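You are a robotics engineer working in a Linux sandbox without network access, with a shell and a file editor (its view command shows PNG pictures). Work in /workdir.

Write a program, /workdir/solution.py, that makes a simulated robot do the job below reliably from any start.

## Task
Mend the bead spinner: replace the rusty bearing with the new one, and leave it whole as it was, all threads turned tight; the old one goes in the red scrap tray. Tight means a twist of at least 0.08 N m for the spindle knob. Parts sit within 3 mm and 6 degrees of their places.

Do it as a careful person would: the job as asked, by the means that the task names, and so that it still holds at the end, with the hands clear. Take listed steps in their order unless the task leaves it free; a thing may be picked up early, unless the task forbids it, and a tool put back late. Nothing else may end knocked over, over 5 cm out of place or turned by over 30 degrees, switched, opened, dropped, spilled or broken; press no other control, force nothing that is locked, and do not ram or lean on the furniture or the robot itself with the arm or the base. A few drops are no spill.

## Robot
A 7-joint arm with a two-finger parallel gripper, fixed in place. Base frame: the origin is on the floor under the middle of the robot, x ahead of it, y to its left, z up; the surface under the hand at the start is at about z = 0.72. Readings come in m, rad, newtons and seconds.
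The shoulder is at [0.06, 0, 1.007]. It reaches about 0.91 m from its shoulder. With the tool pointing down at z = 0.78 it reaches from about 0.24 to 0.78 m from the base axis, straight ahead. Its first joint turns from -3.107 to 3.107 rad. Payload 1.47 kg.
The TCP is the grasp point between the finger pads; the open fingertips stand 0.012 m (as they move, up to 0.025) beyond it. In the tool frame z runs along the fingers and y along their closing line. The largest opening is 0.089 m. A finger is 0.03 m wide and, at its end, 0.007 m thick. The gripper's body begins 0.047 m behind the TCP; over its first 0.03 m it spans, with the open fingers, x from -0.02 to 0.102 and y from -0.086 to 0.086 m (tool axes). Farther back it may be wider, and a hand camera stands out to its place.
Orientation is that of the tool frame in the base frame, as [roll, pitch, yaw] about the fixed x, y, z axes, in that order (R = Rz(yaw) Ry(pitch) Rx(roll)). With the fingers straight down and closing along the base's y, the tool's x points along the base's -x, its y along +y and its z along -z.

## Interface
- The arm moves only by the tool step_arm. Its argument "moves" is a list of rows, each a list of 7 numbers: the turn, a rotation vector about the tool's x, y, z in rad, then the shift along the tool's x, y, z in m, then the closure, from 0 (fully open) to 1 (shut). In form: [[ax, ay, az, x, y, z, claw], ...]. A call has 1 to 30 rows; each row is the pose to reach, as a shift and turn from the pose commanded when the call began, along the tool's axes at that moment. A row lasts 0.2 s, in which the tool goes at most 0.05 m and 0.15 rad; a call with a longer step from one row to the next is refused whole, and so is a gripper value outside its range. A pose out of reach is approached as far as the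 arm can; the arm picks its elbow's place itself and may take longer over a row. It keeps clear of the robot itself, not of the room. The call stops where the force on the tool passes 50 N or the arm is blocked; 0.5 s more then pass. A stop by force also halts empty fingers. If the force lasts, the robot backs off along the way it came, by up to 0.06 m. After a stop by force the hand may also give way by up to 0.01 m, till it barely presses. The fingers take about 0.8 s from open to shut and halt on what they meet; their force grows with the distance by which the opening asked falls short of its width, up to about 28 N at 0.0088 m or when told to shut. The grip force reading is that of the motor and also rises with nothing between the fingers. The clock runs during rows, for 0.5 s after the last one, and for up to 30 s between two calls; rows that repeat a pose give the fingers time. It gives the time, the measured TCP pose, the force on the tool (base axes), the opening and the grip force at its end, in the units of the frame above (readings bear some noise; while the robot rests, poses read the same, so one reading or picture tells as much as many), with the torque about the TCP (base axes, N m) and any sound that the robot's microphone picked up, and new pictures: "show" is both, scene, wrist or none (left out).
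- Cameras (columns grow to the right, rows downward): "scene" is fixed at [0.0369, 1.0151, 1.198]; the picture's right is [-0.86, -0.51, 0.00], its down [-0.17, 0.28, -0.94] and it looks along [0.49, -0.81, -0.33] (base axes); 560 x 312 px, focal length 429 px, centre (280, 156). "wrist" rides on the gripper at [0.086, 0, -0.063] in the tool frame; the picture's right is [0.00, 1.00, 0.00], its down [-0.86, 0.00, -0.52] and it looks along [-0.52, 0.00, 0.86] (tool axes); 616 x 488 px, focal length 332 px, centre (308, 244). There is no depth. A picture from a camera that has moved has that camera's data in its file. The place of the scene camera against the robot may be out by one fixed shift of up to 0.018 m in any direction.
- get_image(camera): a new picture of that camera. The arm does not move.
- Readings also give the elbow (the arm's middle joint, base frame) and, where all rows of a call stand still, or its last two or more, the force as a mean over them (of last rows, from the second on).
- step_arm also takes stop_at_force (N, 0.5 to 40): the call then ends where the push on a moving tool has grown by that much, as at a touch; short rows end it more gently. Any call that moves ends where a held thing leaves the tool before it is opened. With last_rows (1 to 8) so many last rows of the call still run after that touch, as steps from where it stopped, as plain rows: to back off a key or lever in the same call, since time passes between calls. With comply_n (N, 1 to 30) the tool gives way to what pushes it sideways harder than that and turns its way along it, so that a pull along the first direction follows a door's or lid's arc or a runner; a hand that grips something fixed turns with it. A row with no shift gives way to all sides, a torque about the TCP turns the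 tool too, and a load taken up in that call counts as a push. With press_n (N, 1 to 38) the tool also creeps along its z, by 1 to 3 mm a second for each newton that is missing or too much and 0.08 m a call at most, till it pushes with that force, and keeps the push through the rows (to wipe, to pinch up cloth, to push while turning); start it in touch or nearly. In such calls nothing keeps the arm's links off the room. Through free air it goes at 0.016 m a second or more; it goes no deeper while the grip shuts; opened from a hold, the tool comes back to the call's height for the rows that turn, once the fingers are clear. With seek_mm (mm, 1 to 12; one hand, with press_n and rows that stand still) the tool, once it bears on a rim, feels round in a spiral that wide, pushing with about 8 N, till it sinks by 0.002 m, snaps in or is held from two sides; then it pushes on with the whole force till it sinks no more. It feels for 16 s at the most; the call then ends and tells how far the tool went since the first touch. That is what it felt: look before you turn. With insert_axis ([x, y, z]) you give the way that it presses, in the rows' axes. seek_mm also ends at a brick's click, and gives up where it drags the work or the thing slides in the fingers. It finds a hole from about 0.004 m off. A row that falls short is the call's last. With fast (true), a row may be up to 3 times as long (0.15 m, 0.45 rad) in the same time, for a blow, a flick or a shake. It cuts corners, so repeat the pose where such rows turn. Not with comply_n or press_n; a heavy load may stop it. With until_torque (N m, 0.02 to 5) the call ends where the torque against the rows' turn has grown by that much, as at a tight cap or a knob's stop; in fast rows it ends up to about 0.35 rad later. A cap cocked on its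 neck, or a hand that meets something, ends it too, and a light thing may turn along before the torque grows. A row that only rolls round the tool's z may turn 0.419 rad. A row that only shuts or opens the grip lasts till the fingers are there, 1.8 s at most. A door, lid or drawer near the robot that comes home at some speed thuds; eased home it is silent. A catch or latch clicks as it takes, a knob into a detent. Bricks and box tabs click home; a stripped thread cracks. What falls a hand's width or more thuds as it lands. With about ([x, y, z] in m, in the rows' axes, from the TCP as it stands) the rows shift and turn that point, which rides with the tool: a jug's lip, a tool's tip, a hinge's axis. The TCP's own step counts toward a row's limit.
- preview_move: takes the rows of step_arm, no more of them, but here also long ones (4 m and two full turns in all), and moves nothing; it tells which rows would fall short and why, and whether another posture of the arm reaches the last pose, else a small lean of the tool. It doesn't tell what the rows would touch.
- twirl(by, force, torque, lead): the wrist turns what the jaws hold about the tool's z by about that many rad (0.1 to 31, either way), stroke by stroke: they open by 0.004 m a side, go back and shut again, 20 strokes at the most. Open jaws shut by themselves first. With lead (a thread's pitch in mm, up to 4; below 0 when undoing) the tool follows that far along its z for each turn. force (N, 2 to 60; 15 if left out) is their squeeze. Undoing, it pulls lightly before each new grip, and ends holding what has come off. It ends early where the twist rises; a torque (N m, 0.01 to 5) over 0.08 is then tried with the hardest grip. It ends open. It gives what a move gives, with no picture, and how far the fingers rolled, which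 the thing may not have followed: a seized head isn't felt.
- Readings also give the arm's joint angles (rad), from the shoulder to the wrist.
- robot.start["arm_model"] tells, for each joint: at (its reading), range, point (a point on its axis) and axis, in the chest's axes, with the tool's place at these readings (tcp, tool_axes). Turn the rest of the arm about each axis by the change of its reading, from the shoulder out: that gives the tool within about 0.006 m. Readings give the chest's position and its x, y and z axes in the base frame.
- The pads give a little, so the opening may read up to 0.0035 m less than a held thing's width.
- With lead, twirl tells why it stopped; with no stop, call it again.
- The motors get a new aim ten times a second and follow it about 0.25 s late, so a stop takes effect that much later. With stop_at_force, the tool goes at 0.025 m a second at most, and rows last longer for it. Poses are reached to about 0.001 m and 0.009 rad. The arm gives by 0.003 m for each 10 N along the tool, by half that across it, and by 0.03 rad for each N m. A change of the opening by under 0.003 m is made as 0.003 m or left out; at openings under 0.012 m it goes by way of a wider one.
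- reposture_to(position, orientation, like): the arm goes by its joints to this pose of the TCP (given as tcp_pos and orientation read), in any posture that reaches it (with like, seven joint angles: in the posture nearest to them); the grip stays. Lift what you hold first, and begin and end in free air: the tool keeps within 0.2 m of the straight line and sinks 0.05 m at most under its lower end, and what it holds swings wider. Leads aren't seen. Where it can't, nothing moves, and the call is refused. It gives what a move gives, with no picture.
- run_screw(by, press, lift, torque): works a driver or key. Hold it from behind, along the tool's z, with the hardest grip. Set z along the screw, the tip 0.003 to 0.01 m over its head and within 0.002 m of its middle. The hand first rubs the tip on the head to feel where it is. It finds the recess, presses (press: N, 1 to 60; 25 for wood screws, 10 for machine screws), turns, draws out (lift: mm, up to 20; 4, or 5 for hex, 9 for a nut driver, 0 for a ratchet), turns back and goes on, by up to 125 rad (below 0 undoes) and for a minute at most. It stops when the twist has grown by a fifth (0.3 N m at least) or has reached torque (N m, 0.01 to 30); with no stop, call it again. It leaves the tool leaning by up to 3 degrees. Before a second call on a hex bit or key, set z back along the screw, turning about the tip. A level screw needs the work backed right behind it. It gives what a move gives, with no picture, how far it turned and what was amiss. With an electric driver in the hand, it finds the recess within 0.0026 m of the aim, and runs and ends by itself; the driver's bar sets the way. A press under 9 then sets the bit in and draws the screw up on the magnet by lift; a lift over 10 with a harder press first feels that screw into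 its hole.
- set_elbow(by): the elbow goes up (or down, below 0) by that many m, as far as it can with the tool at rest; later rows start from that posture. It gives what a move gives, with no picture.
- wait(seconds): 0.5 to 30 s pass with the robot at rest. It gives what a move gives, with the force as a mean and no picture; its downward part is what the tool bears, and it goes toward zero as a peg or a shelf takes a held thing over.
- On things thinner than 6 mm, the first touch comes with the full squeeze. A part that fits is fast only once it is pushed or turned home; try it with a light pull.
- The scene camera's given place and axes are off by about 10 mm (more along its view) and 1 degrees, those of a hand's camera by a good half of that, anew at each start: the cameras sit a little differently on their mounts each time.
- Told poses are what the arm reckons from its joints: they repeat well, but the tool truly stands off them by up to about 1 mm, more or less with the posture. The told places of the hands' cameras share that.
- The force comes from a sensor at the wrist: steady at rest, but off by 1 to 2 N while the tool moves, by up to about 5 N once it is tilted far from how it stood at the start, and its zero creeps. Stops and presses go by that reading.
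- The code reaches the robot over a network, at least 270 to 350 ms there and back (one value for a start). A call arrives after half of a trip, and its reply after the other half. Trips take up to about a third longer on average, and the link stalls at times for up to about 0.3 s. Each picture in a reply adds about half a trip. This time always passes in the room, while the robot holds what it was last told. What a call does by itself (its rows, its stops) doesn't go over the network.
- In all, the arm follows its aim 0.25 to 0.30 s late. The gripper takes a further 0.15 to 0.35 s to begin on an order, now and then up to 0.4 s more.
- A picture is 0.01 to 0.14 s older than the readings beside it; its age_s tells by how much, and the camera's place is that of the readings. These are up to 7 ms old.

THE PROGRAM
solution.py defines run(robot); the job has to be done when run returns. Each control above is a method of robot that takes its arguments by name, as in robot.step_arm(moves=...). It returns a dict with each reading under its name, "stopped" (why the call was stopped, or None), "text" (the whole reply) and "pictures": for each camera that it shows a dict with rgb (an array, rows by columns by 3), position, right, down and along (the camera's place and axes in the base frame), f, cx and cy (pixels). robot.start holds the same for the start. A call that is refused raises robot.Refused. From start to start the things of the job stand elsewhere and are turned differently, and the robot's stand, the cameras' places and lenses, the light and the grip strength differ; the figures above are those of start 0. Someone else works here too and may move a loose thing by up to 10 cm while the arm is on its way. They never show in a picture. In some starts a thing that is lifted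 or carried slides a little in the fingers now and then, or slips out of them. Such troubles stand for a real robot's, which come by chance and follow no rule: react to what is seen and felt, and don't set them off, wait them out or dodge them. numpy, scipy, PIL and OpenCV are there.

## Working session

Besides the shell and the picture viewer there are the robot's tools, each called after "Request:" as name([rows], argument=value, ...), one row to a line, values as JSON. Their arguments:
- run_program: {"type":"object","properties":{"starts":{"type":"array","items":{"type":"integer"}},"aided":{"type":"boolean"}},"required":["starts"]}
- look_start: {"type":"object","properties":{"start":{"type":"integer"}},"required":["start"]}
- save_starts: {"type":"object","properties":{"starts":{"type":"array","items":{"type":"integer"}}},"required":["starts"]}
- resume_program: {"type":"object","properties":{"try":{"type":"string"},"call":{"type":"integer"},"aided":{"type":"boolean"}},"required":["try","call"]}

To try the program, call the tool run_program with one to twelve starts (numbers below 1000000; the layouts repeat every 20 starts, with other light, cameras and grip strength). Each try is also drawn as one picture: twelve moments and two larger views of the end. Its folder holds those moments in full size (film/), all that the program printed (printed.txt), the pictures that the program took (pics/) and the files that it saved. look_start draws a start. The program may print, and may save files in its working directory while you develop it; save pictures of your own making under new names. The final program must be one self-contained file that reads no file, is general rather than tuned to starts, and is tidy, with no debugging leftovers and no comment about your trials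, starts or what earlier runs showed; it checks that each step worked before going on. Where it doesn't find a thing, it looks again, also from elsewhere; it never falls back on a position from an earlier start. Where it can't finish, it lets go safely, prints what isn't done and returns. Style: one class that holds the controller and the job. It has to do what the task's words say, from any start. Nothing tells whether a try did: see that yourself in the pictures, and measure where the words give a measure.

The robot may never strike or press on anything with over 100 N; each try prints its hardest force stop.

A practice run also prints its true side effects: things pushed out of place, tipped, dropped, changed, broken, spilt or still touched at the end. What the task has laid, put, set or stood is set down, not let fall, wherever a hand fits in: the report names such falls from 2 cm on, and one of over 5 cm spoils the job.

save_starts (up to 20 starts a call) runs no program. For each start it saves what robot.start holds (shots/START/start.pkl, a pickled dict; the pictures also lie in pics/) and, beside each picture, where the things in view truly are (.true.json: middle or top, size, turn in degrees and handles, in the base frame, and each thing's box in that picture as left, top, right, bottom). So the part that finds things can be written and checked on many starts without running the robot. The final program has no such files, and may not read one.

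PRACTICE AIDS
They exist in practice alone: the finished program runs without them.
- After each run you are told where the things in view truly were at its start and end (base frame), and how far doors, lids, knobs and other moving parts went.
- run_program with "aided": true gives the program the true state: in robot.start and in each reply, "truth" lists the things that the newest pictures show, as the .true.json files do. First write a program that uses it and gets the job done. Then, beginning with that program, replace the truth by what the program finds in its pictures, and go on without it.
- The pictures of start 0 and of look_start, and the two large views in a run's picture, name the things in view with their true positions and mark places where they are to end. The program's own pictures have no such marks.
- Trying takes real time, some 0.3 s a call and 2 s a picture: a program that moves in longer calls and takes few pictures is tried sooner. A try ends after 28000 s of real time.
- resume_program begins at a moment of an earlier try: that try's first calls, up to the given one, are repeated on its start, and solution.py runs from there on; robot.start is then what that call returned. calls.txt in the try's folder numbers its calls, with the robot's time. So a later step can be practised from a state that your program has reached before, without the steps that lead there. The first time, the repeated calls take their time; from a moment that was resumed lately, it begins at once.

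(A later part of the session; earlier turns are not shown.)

View /workdir/v/m_scene0.png

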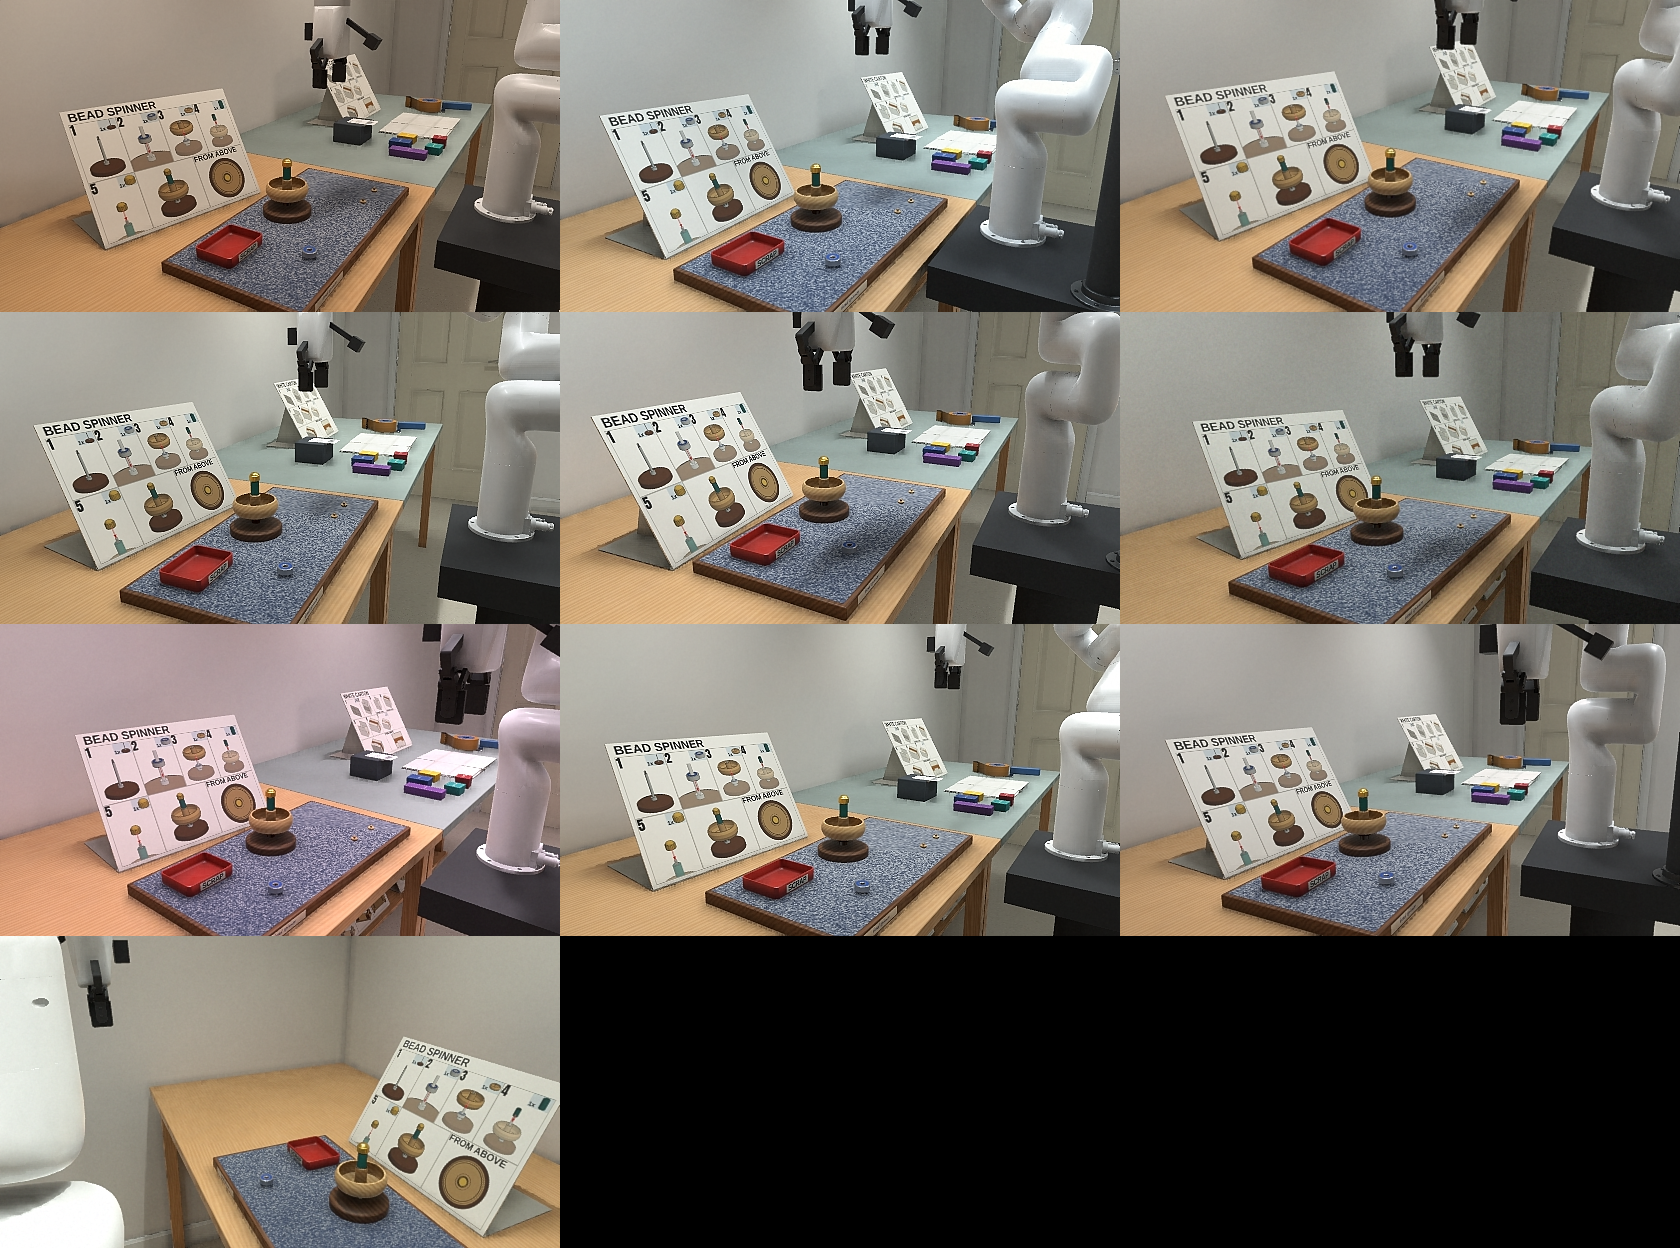

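View /workdir/v/m_wrist0.png

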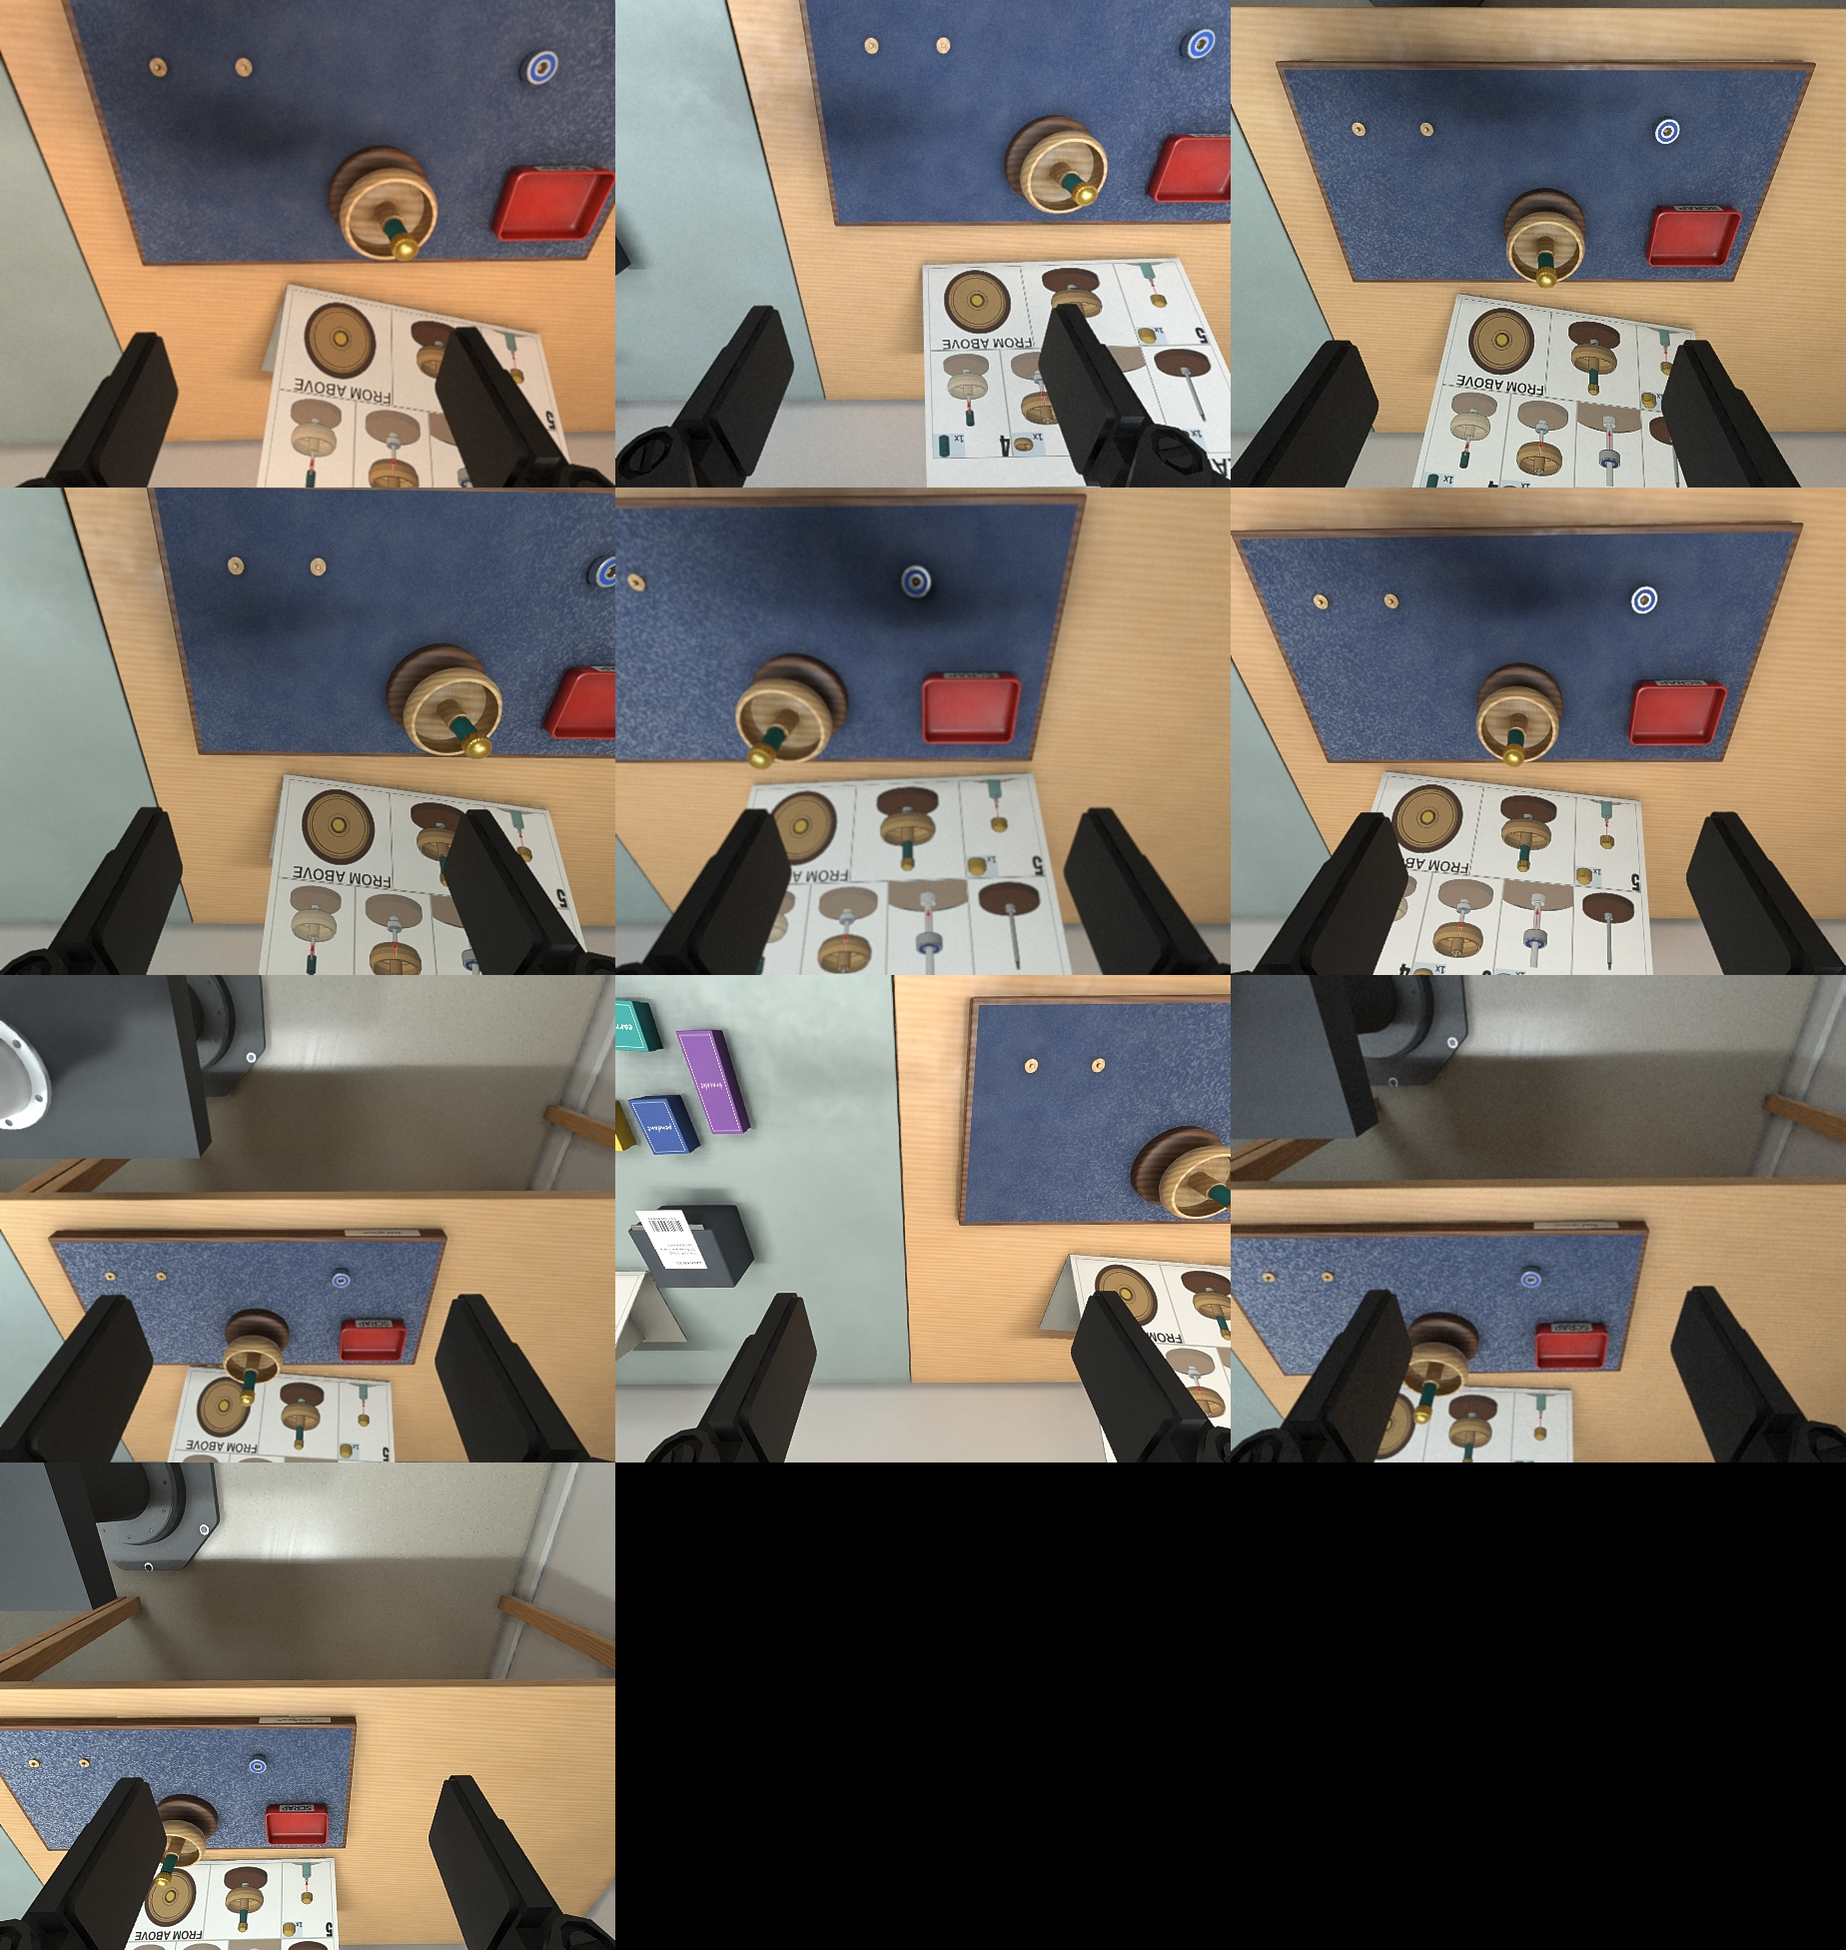

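View /workdir/v/m_wrist1.png

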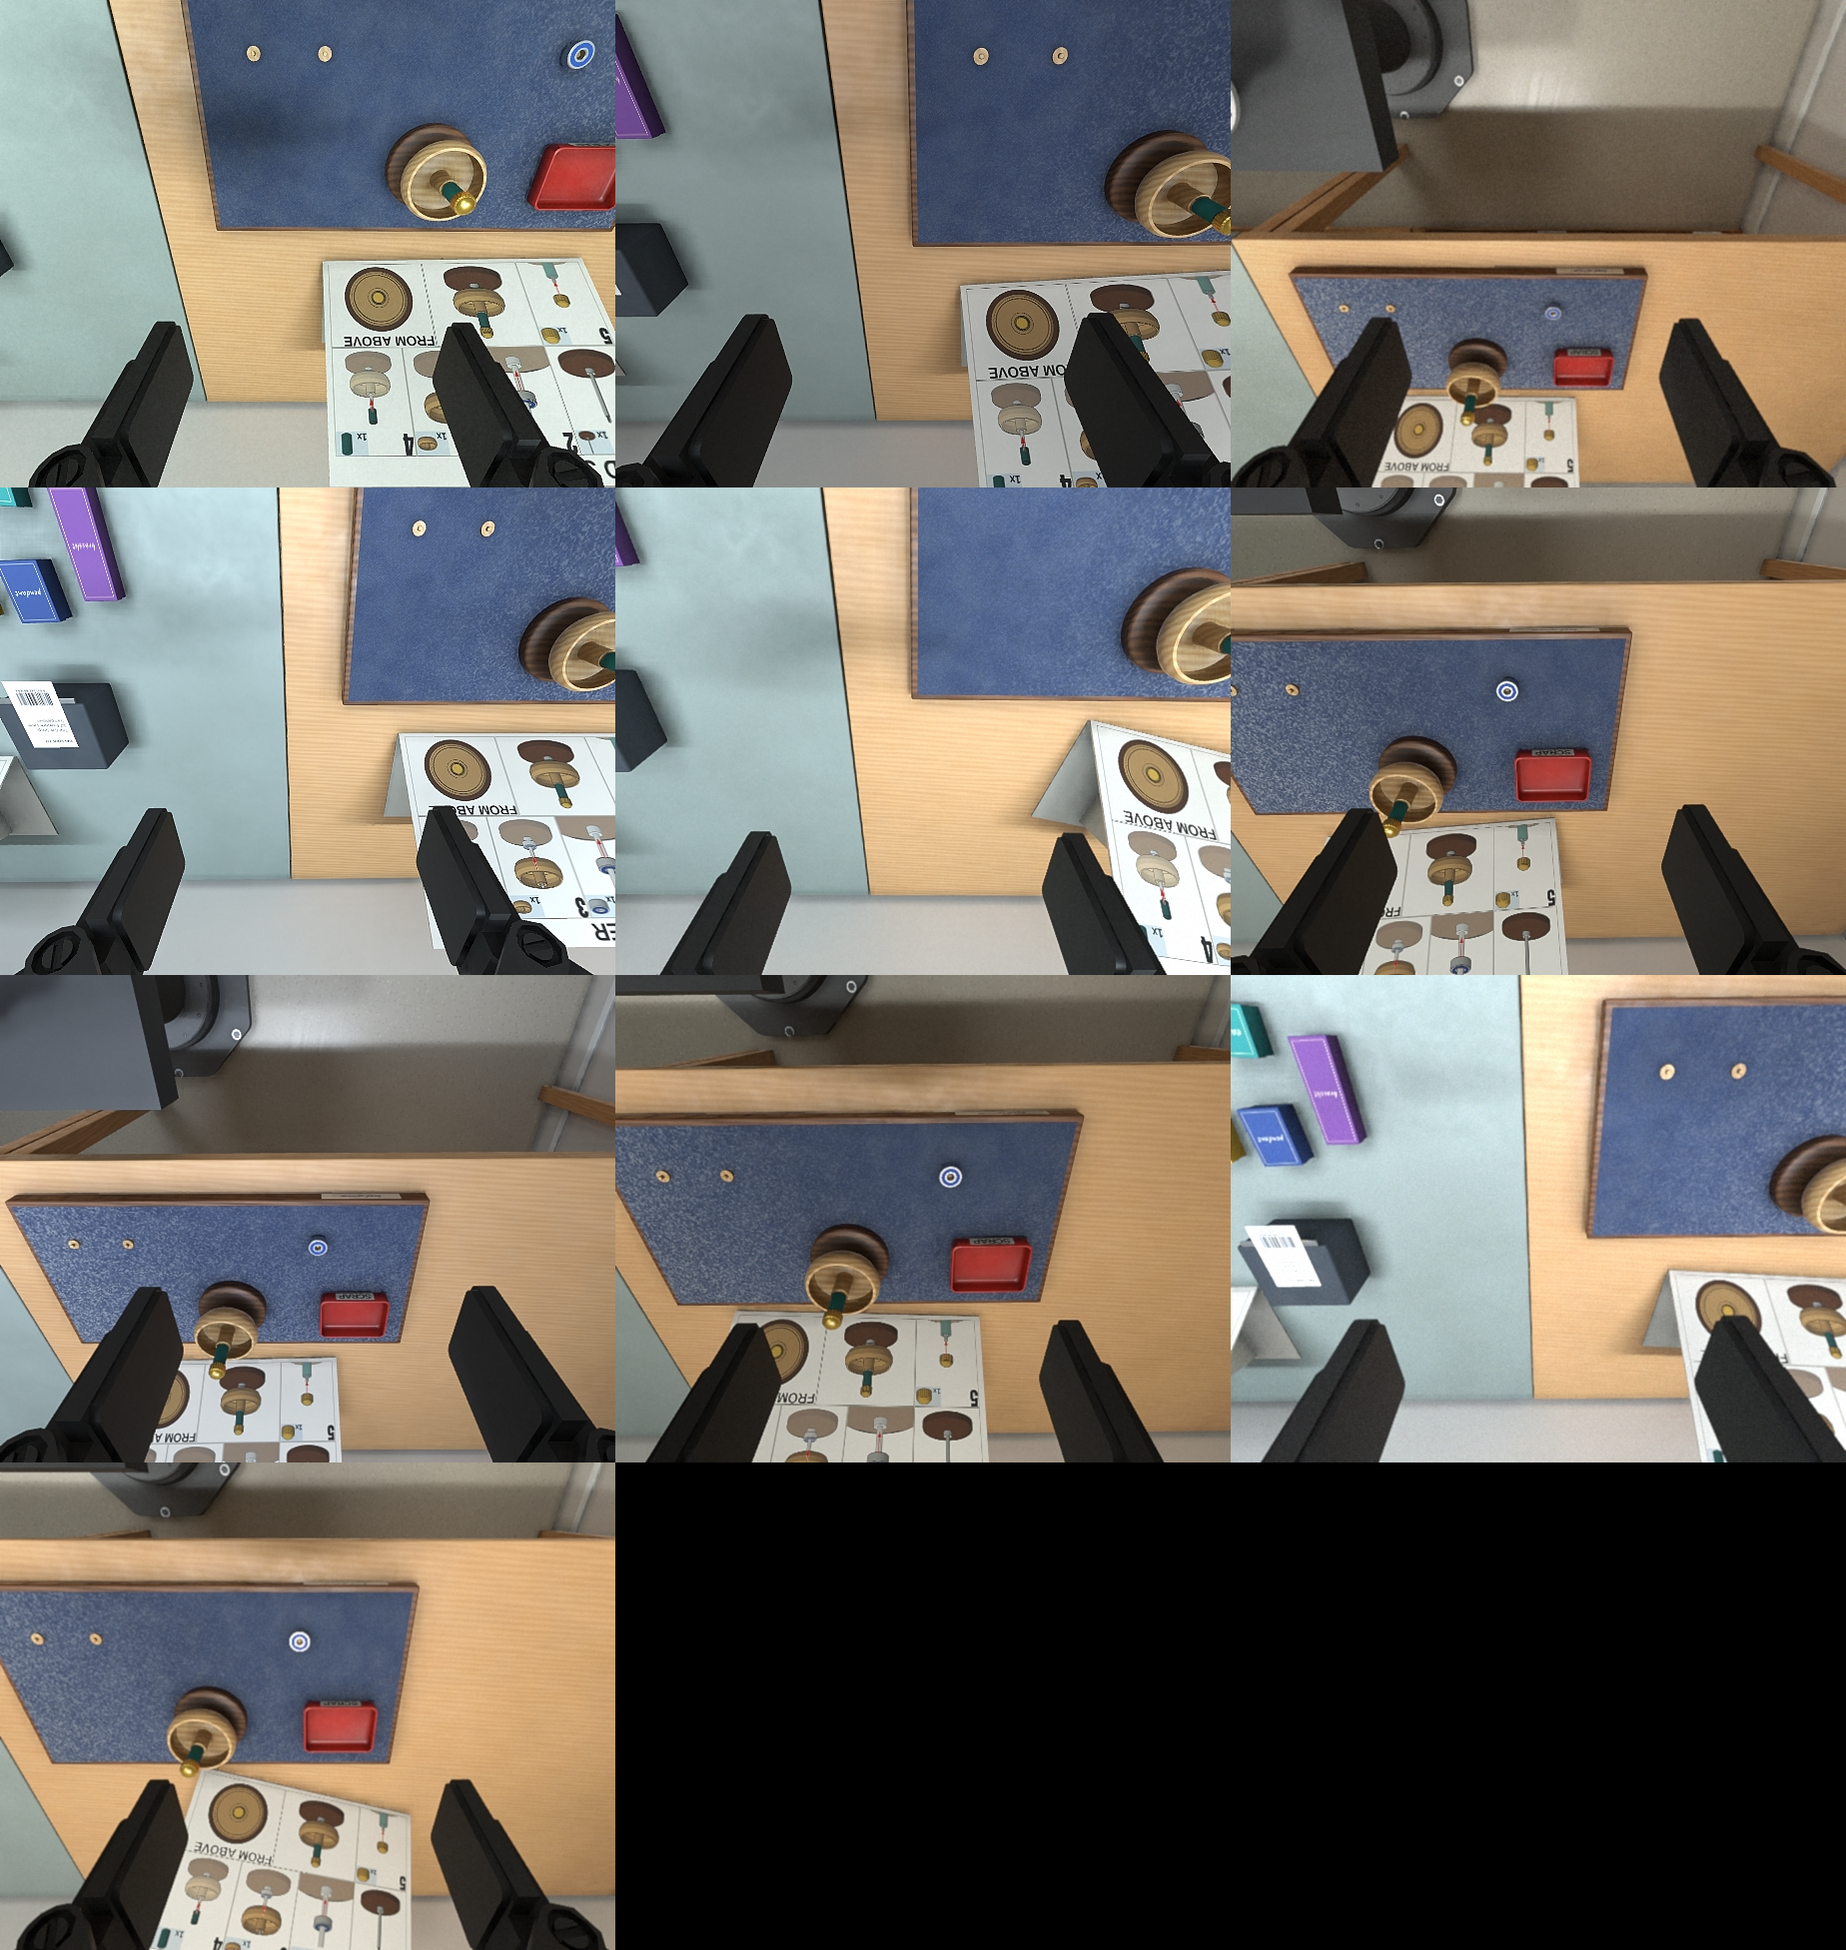

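```bash
cd /workdir; python3 -c "
import json,pickle,numpy as np
for i in range(20):
    seen={}
    for c in ['scene','wrist']:
        t=json.load(open(f'shots/{i}/pics/000_{c}.true.json'))['things']
        for o in t:
            if 'centre' in o: seen.setdefault(o['name'],o)
    d=pickle.load(open(f'shots/{i}/start.pkl','rb'))
    w=d['pictures']['wrist']
    from scipy.spatial.transform import Rotation as Ro
    R=Ro.from_euler('xyz',d['orientation']).as_matrix()
    print(i,'foot',seen['spinner foot']['centre'],seen['spinner foot']['yaw'],'nb',np.round(np.subtract(seen['new bearing']['centre'],seen['spinner foot']['centre']),3),'tray',np.round(np.subtract(seen['red scrap tray']['centre'],seen['spinner foot']['centre']),3),'leaf',seen.get('bead spinner leaflet',{}).get('centre'),'tcp',d['tcp_pos'],d['orientation'],'f',w['f'],np.round(R.T@(np.array(w['position'])-d['tcp_pos']),4),np.round(R.T@np.array(w['along']),3), 'j',d['joint angles'], [n for n in seen if n not in ('spinner foot','new bearing','red scrap tray','spinner bowl','twirl grip','spindle knob','bead spinner leaflet','bead spinner project board')])
"
python3 -c "
import cv2,pickle
im=pickle.load(open('/workdir/shots/4/start.pkl','rb'))['pictures']['scene']['rgb']
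cv2.imwrite('/workdir/v/a.png',cv2.resize(im[70:290,20:330,::-1],None,fx=4.5,fy=4.5,interpolation=cv2.INTER_CUBIC))"
```

```text
0 foot [0.485, 0.264, 0.806] -90.0 nb [-0.13   0.14  -0.053] tray [ 0.01  0.2  -0.05] leaf [0.778, 0.334, 0.853] tcp [0.4274, 0.1776, 1.0414] [3.14, 0.0, 3.142] f 332.1 [ 0.0855  0.0004 -0.062 ] [-0.518 -0.001  0.855] j [1.319, -0.344, -0.747, 2.073, -0.237, 1.332, -2.482] []Traceback (most recent call last):
  File "<string>", line 13, in <module>
    print(i,'foot',seen['spinner foot']['centre'],seen['spinner foot']['yaw'],'nb',np.round(np.subtract(seen['new bearing']['centre'],seen['spinner foot']['centre']),3),'tray',np.round(np.subtract(seen['red scrap tray']['centre'],seen['spinner foot']['centre']),3),'leaf',seen.get('bead spinner leaflet',{}).get('centre'),'tcp',d['tcp_pos'],d['orientation'],'f',w['f'],np.round(R.T@(np.array(w['position'])-d['tcp_pos']),4),np.round(R.T@np.array(w['along']),3), 'j',d['joint angles'], [n for n in seen if n not in ('spinner foot','new bearing','red scrap tray','spinner bowl','twirl grip','spindle knob','bead spinner leaflet','bead spinner project board')])
                                                                                                                                                                                                     ~~~~^^^^^^^^^^^^^^^^^^
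KeyError: 'red scrap tray'
```

View /workdir/v/a.png

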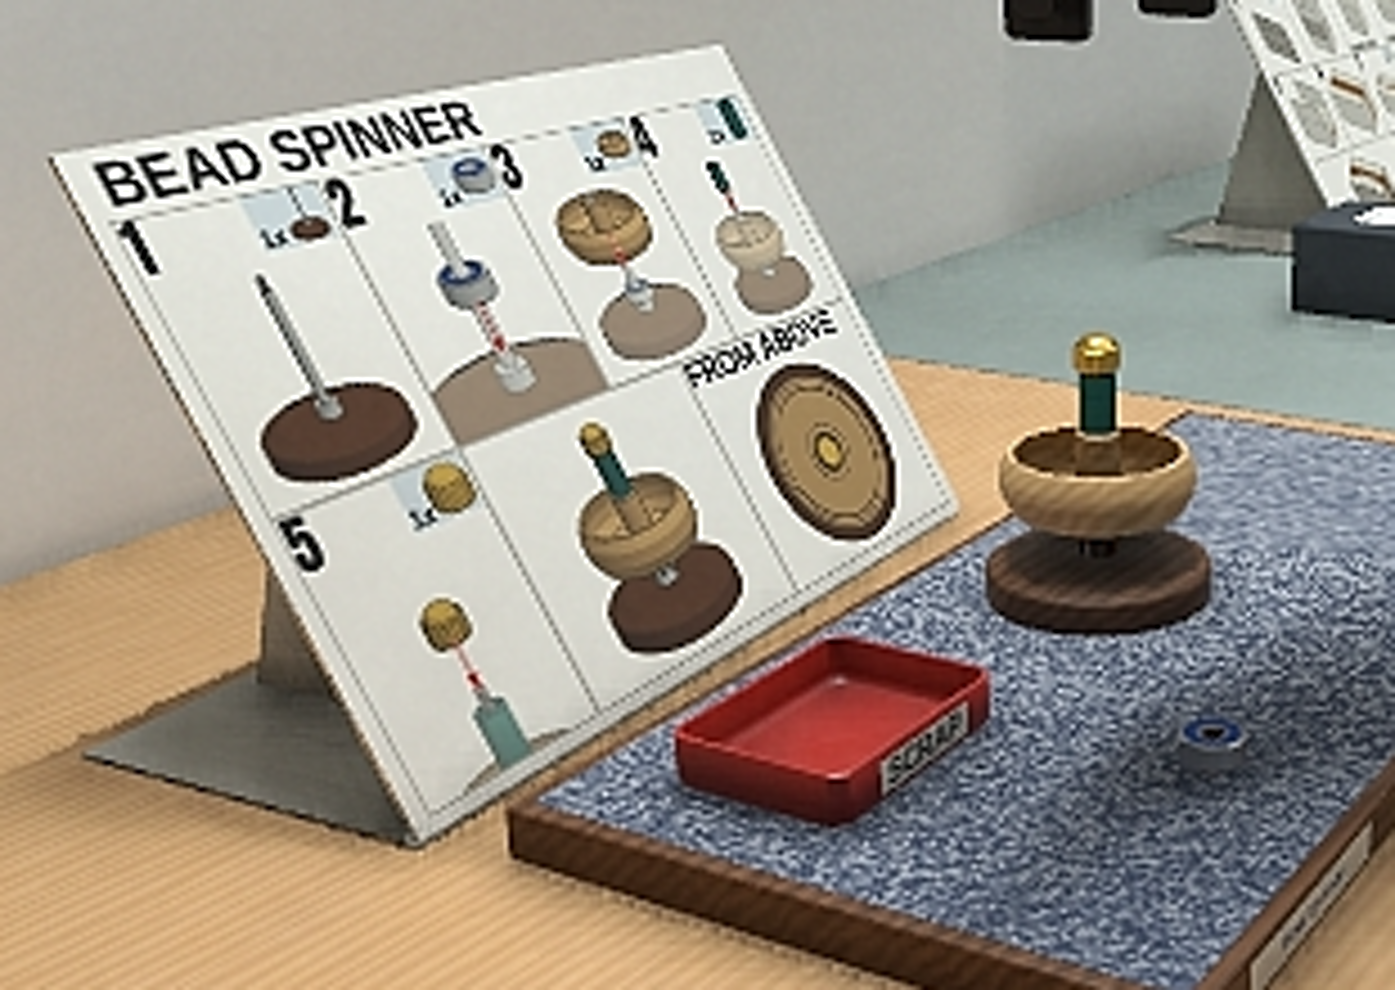

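```bash
cd /workdir; cat > lst.py <<'E'
import json,pickle,numpy as np
from scipy.spatial.transform import Rotation as Ro
for i in range(20):
    seen={}
    for c in ['scene','wrist']:
        t=json.load(open(f'shots/{i}/pics/000_{c}.true.json'))['things']
        for o in t:
            if 'centre' in o: seen.setdefault(o['name'],o)
            else: seen.setdefault(o['name']+'top',o)
    d=pickle.load(open(f'shots/{i}/start.pkl','rb'))
    w=d['pictures']['wrist']
    R=Ro.from_euler('xyz',d['orientation']).as_matrix()
    f=seen['spinner foot']['centre']
    print(i,'foot',f,seen['spinner foot']['yaw'],'nb',np.round(np.subtract(seen['new bearing']['centre'],f),3),'tray',np.round(np.subtract(seen['red scrap traytop']['top'],f),3),'leaf',seen.get('bead spinner leaflet',{}).get('centre'),'tcp',d['tcp_pos'],d['orientation'],'f',w['f'],np.round(R.T@(np.array(w['position'])-d['tcp_pos']),4),np.round(R.T@np.array(w['along']),3), 'j',d['joint angles'])
E
python3 lst.py
```

```text
0 foot [0.485, 0.264, 0.806] -90.0 nb [-0.13   0.14  -0.053] tray [ 0.01   0.2   -0.058] leaf [0.778, 0.334, 0.853] tcp [0.4274, 0.1776, 1.0414] [3.14, 0.0, 3.142] f 332.1 [ 0.0855  0.0004 -0.062 ] [-0.518 -0.001  0.855] j [1.319, -0.344, -0.747, 2.073, -0.237, 1.332, -2.482]
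1 foot [0.435, 0.164, 0.806] -90.0 nb [-0.13   0.14  -0.053] tray [ 0.01   0.2   -0.058] leaf None tcp [0.3917, -0.0026, 1.1072] [-3.141, 0.0, 3.141] f 332.1 [ 0.0855  0.0001 -0.0623] [-0.518  0.001  0.855] j [1.414, -0.951, -0.787, 2.037, -0.637, 1.826, -2.44]
2 foot [0.485, 0.314, 0.806] -90.0 nb [-0.13   0.14  -0.053] tray [ 0.01   0.2   -0.058] leaf None tcp [0.3539, 0.2988, 1.0993] [3.14, 0.002, -3.14] f 332.1 [ 0.0865  0.0001 -0.0624] [-0.516  0.001  0.856] j [0.747, -0.199, 0.04, 1.874, 0.009, 1.463, -2.356]
3 foot [0.535, 0.214, 0.806] -90.0 nb [-0.13   0.14  -0.053] tray [ 0.01   0.2   -0.058] leaf [0.808, 0.225, 0.853] tcp [0.4608, 0.0665, 1.0452] [3.142, 0.0, 3.142] f 332.1 [ 0.0863 -0.0005 -0.0623] [-0.518  0.001  0.855] j [1.536, -0.653, -1.042, 2.04, -0.555, 1.484, -2.489]
4 foot [0.485, 0.214, 0.806] -90.0 nb [-0.13   0.14  -0.053] tray [ 0.01   0.2   -0.058] leaf [0.726, 0.315, 0.853] tcp [0.3914, 0.363, 1.0494] [3.141, -0.002, 3.138] f 332.1 [ 0.0867 -0.0005 -0.0621] [-0.518 -0.     0.856] j [0.822, 0.042, 0.007, 1.756, 0.002, 1.346, -2.309]
5 foot [0.485, 0.214, 0.806] -90.0 nb [-0.13   0.14  -0.053] tray [ 0.01   0.2   -0.058] leaf None tcp [0.3709, 0.2451, 1.084] [3.141, 0.0, -3.14] f 332.1 [ 0.0856 -0.     -0.0624] [-0.517 -0.002  0.856] j [0.759, -0.279, -0.079, 1.993, -0.023, 1.428, -2.456]Traceback (most recent call last):
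  File "/workdir/lst.py", line 13, in <module>
    f=seen['spinner foot']['centre']
      ~~~~^^^^^^^^^^^^^^^^
KeyError: 'spinner foot'
```

```bash
cd /workdir; sed -i "s/f=seen\['spinner foot'\]\['centre'\]/f=seen['spinner bowl']['centre']/; s/seen\['spinner foot'\]\['yaw'\]/seen['spinner bowl']['yaw']/" lst.py; python3 lst.py | tail -14
```

```text
6 foot [0.485, 0.264, 0.806] -90.0 nb [-0.13   0.14  -0.053] tray [ 0.01   0.2   -0.058] leaf None tcp [0.089, 0.3501, 1.0882] [3.14, 0.001, -3.138] f 332.1 [ 0.0865 -0.0005 -0.0624] [-0.518 -0.001  0.855] j [1.475, -0.429, 0.01, 2.11, 0.002, 1.459, -1.66]
7 foot [0.485, 0.314, 0.806] -90.0 nb [-0.13   0.14  -0.053] tray [ 0.01   0.2   -0.058] leaf None tcp [0.3907, -0.0291, 1.1177] [3.14, 0.0, -3.14] f 332.1 [ 0.0858  0.     -0.0621] [-0.517 -0.001  0.856] j [1.196, -0.833, -0.756, 2.018, -0.541, 1.766, -2.628]
8 foot [0.485, 0.264, 0.806] -90.0 nb [-0.13   0.14  -0.053] tray [ 0.01   0.2   -0.058] leaf None tcp [0.1348, 0.4127, 1.0355] [-3.138, 0.0, -3.138] f 332.1 [ 0.0861  0.0004 -0.062 ] [-0.519  0.001  0.855] j [1.388, -0.199, 0.003, 2.056, 0.0, 1.288, -1.754]
9 foot [0.535, 0.264, 0.806] -90.0 nb [-0.13   0.14  -0.053] tray [ 0.01   0.2   -0.058] leaf None tcp [0.1344, 0.4779, 1.0971] [3.14, 0.0, -3.14] f 332.1 [ 0.0858  0.0003 -0.0623] [-0.518 -0.001  0.856] j [1.41, 0.023, 0.005, 1.642, 0.0, 1.477, -1.726]
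10 foot [0.435, 0.164, 0.806] -90.0 nb [-0.13   0.14  -0.053] tray [ 0.01   0.2   -0.058] leaf None tcp [0.3902, 0.0078, 1.1069] [3.141, 0.0, -3.14] f 332.1 [ 0.0867  0.0005 -0.062 ] [-0.519 -0.001  0.855] j [1.391, -0.918, -0.777, 2.049, -0.607, 1.796, -2.443]
11 foot [0.435, 0.164, 0.806] -90.0 nb [-0.13   0.14  -0.053] tray [ 0.01   0.2   -0.058] leaf None tcp [0.375, -0.1136, 1.0736] [-3.142, -0.002, 3.142] f 332.1 [ 0.0864 -0.0005 -0.0621] [-0.518 -0.001  0.855] j [-1.477, -0.778, 0.752, 2.161, 0.501, 1.6, 2.269]
12 foot [0.535, 0.314, 0.806] -90.0 nb [-0.13   0.14  -0.053] tray [ 0.01   0.2   -0.058] leaf None tcp [0.1014, 0.4268, 1.1119] [-3.14, 0.0, -3.14] f 332.1 [ 0.086   0.0004 -0.0621] [-0.517  0.001  0.856] j [1.442, -0.157, 0.028, 1.796, 0.003, 1.504, -1.674]
13 foot [0.485, 0.264, 0.806] -90.0 nb [-0.13   0.14  -0.053] tray [ 0.01   0.2   -0.058] leaf None tcp [0.4561, -0.0926, 1.1212] [3.142, 0.0, 3.141] f 332.1 [ 0.0847 -0.0002 -0.0608] [-0.517  0.001  0.856] j [-0.77, -0.257, 0.454, 1.836, 0.112, 1.538, 2.81]
14 foot [0.435, 0.164, 0.806] -90.0 nb [-0.13   0.14  -0.053] tray [ 0.01   0.2   -0.058] leaf None tcp [0.4469, -0.1198, 1.0646] [-3.142, 0.0, -3.14] f 332.1 [ 0.0857 -0.0003 -0.0621] [-0.518  0.     0.856] j [-0.763, -0.276, 0.398, 2.023, 0.108, 1.375, 2.744]
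15 foot [0.485, 0.264, 0.806] -90.0 nb [-0.13   0.14  -0.053] tray [ 0.01   0.2   -0.058] leaf None tcp [0.2618, 0.438, 1.0851] [-3.141, 0.0, 3.141] f 332.1 [ 0.0854 -0.0001 -0.0621] [-0.518  0.001  0.855] j [1.121, 0.014, 0.019, 1.686, 0.0, 1.442, -2.004]
16 foot [0.485, 0.264, 0.806] -90.0 nb [-0.13   0.14  -0.053] tray [ 0.01   0.2   -0.058] leaf None tcp [0.1527, 0.3932, 1.0846] [3.14, 0.0, -3.141] f 332.1 [ 0.0857  0.0001 -0.0625] [-0.516 -0.002  0.856] j [1.33, -0.251, 0.009, 1.967, 0.003, 1.426, -1.805]
17 foot [0.485, 0.264, 0.806] -90.0 nb [-0.13   0.14  -0.053] tray [ 0.01   0.2   -0.058] leaf None tcp [0.2823, 0.3649, 1.074] [3.141, 0.0, -3.14] f 332.1 [ 0.0857  0.0001 -0.0624] [-0.517 -0.002  0.856] j [1.014, -0.176, 0.009, 1.923, 0.002, 1.395, -2.121]
18 foot [0.485, 0.314, 0.806] -90.0 nb [-0.13   0.14  -0.053] tray [ 0.01   0.2   -0.058] leaf None tcp [0.3855, -0.0482, 1.0993] [-3.141, -0.002, -3.14] f 332.1 [ 0.0857  0.0005 -0.0621] [-0.518  0.001  0.856] j [-1.716, -1.096, 0.789, 2.049, 0.737, 1.925, 2.162]
19 foot [0.485, 0.264, 0.806] -90.0 nb [-0.13   0.14  -0.053] tray [ 0.01   0.2   -0.058] leaf None tcp [0.2892, 0.4148, 1.1163] [3.142, 0.0, -3.142] f 332.1 [ 0.0861 -0.0008 -0.0619] [-0.517  0.001  0.856] j [1.061, 0.0, 0.003, 1.614, 0.0, 1.529, -2.077]
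```

View /workdir/v/m_scene1.png

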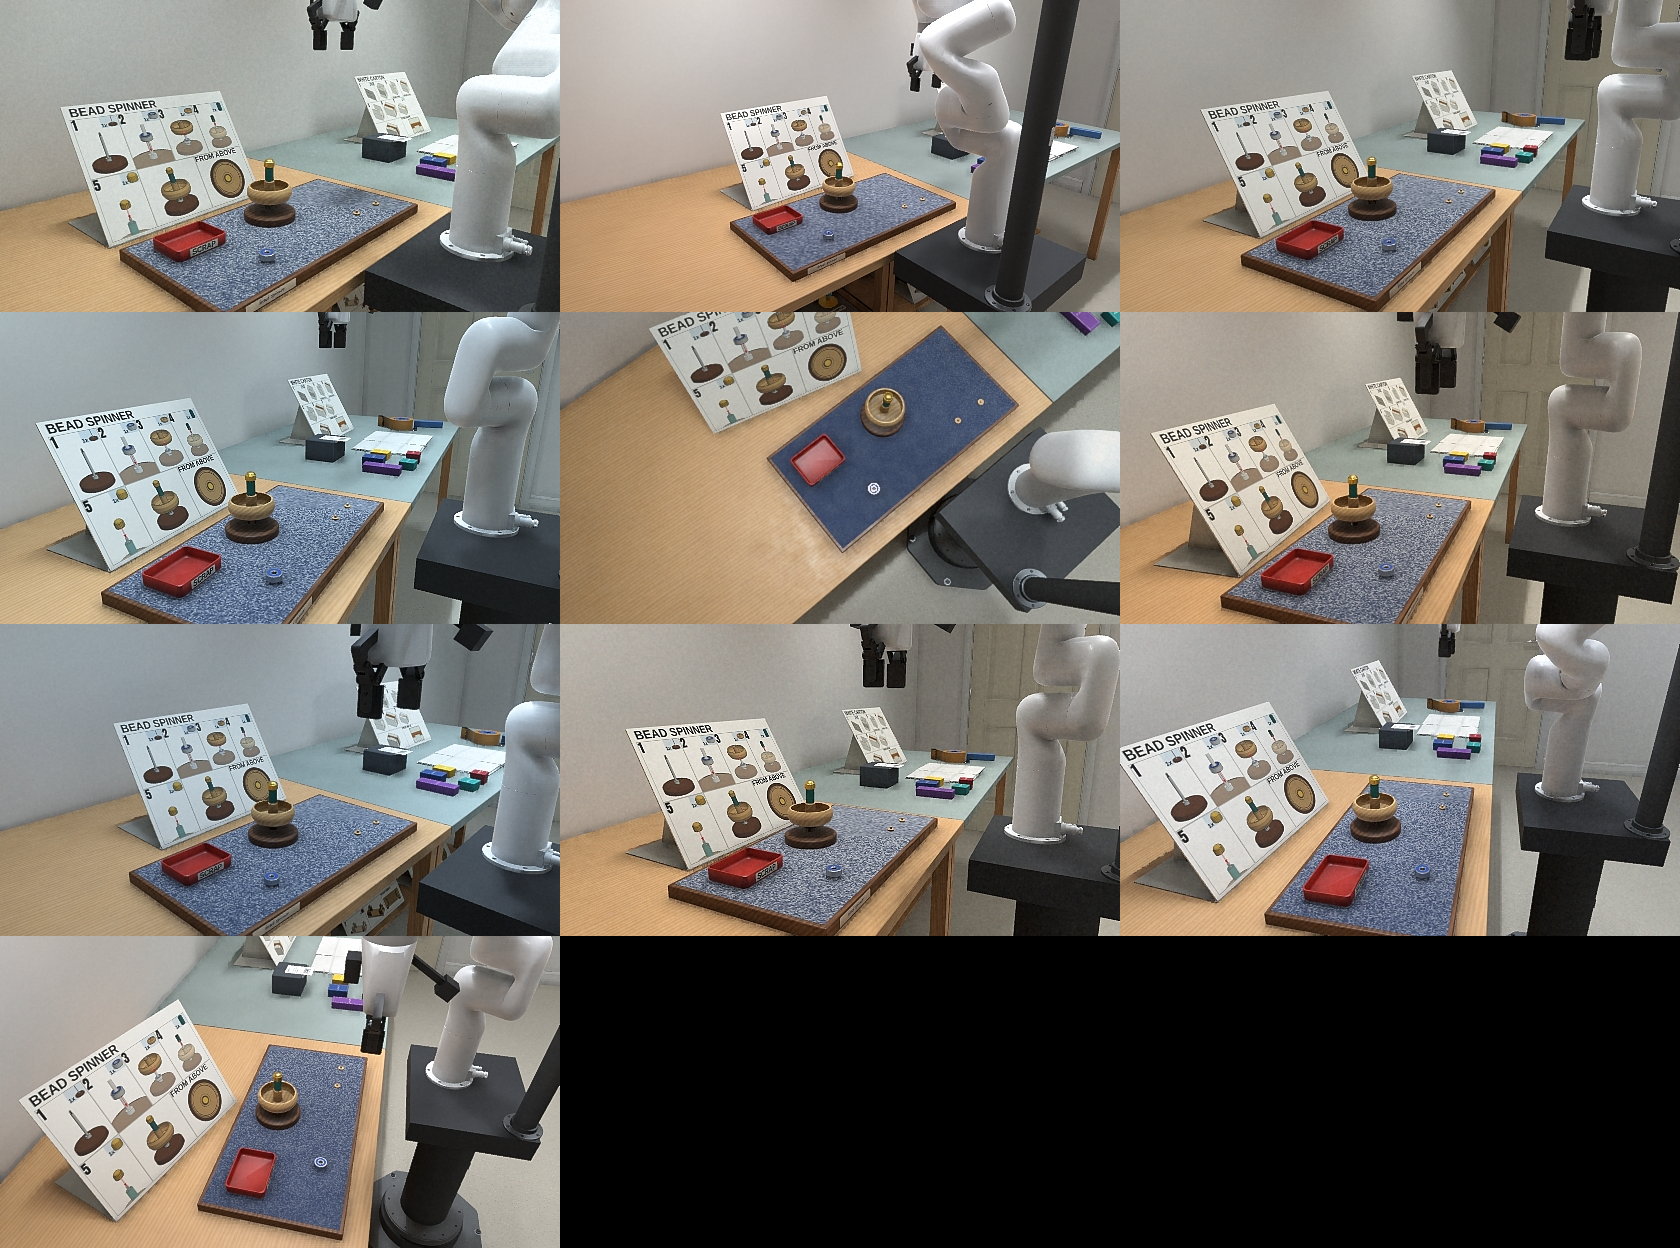

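```bash
cd /workdir; cat > lib0.py <<'E'
import math, pickle, time
import numpy as np, cv2
from scipy.spatial.transform import Rotation as Rot
np.set_printoptions(precision=4, suppress=True, linewidth=160)
DOWN = np.array([[-1., 0, 0], [0, 1, 0], [0, 0, -1]])
def att(yaw=0., tilt=0.):
    return Rot.from_euler('z', yaw).as_matrix() @ Rot.from_euler('y', -tilt).as_matrix() @ DOWN
class B:
    def __init__(s, robot):
        s.r = robot; s.claw = 0.; s.log = []; s.take(robot.start)
    def take(s, d):
        s.d = d
        if 'tcp_pos' in d:
            s.p = np.array(d['tcp_pos']); s.R = Rot.from_euler('xyz', d['orientation']).as_matrix()
            s.F = np.array(d['ft_force']); s.w = d['grip_width']
        return d
    def say(s, tag):
        d = s.d
        print(tag, 't', d['time_s'], 'p', s.p, 'o', d['orientation'], 'F', s.F, 'T', d['torque'], 'w', s.w, d['grip_force'], 'stop', d['stopped'], d.get('sound', ''))
    def go(s, p=None, R=None, step=0.04, hold=1, **kw):
        p = s.p if p is None else np.array(p, float); R = s.R if R is None else R
        for _ in range(10):
            dp = s.R.T @ (p - s.p); rv = Rot.from_matrix(s.R.T @ R).as_rotvec()
            n = max(1, math.ceil(np.linalg.norm(dp) / step), math.ceil(np.linalg.norm(rv) / 0.13))
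            m = min(n, 30 - hold)
            rows = [[*(rv * k / n), *(dp * k / n), s.claw] for k in range(1, m + 1)]
            rows += [rows[-1]] * hold
            s.take(s.r.step_arm(moves=[[float(v) for v in r] for r in rows], **kw))
            if m == n or s.d['stopped']: break
        return s.d
    def grip(s, claw, n=1):
        s.claw = claw
        return s.take(s.r.step_arm(moves=[[0, 0, 0, 0, 0, 0, claw]] * n))
    def snap(s, name, cam='wrist'):
        d = s.r.get_image(camera=cam)
        pic = d['pictures'][cam]
        s.log.append(dict(name=name, cam=cam, pic=pic, p=s.p.copy(), R=s.R.copy(), w=s.w, truth=d.get('truth')))
        pickle.dump(s.log, open('log.pkl', 'wb'))
        return pic
    def aim(s, target, R, dist):
        cam = np.array([0.086, 0, -0.063]); along = np.array([-0.518, 0, 0.855])
        return np.array(target) - R @ (cam + along * dist)
E
cat > e1.py <<'E'
def run(robot):
    b = B(robot)
    T = {o['name']: o for o in robot.start['truth']} if isinstance(robot.start['truth'], list) else None
    print(robot.start['truth'] if T is None else list(T))
    c = np.array([0.485, 0.264, 0.0])
    for cl in (0.25, 0.5, 0.7, 0.8, 0.9, 1.0, 0.0):
        b.grip(cl); b.say('claw %g' % cl)
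        if cl in (0.7, 1.0): b.snap('claw%g' % cl)
    print(b.d['text']); print(list(b.d))
    def view(name, tgt, yaw, tilt, dist):
        R = att(yaw, tilt); p = b.aim(tgt, R, dist)
        b.go(p, R, hold=2); b.say(name); print('   want', p, b.d['joint angles'])
        b.snap(name)
    view('over', [0.43, 0.264, 0.744], 0, -0.35, 0.45)
    view('top', c + [0, 0, 0.83], 0, -0.54, 0.19)
    view('obl', c + [0, 0, 0.83], 0, 0, 0.2)
    view('side', c + [0, 0, 0.81], 0.4, 0.6, 0.22)
    view('side2', c + [0, 0, 0.80], 0.5, 0.85, 0.2)
    b.go(b.p + [0, 0, 0.1])
    view('nb', [0.355, 0.404, 0.753], 0.5, 0.0, 0.16)
    view('nb2', [0.355, 0.404, 0.753], 0.8, 0.45, 0.15)
    b.go(b.p + [0, 0, 0.15])
    view('peg', [0.355, 0.1, 0.85], 0, 0.0, 0.2)
    view('peg', [0.355, 0.1, 0.748], 0, 0.0, 0.15)
    view('peg2', [0.355, 0.1, 0.748], 0, 0.3, 0.15)
    b.go(b.p + [0, 0, 0.15])
E
cat lib0.py e1.py > solution.py
```

```text
(no output)
```

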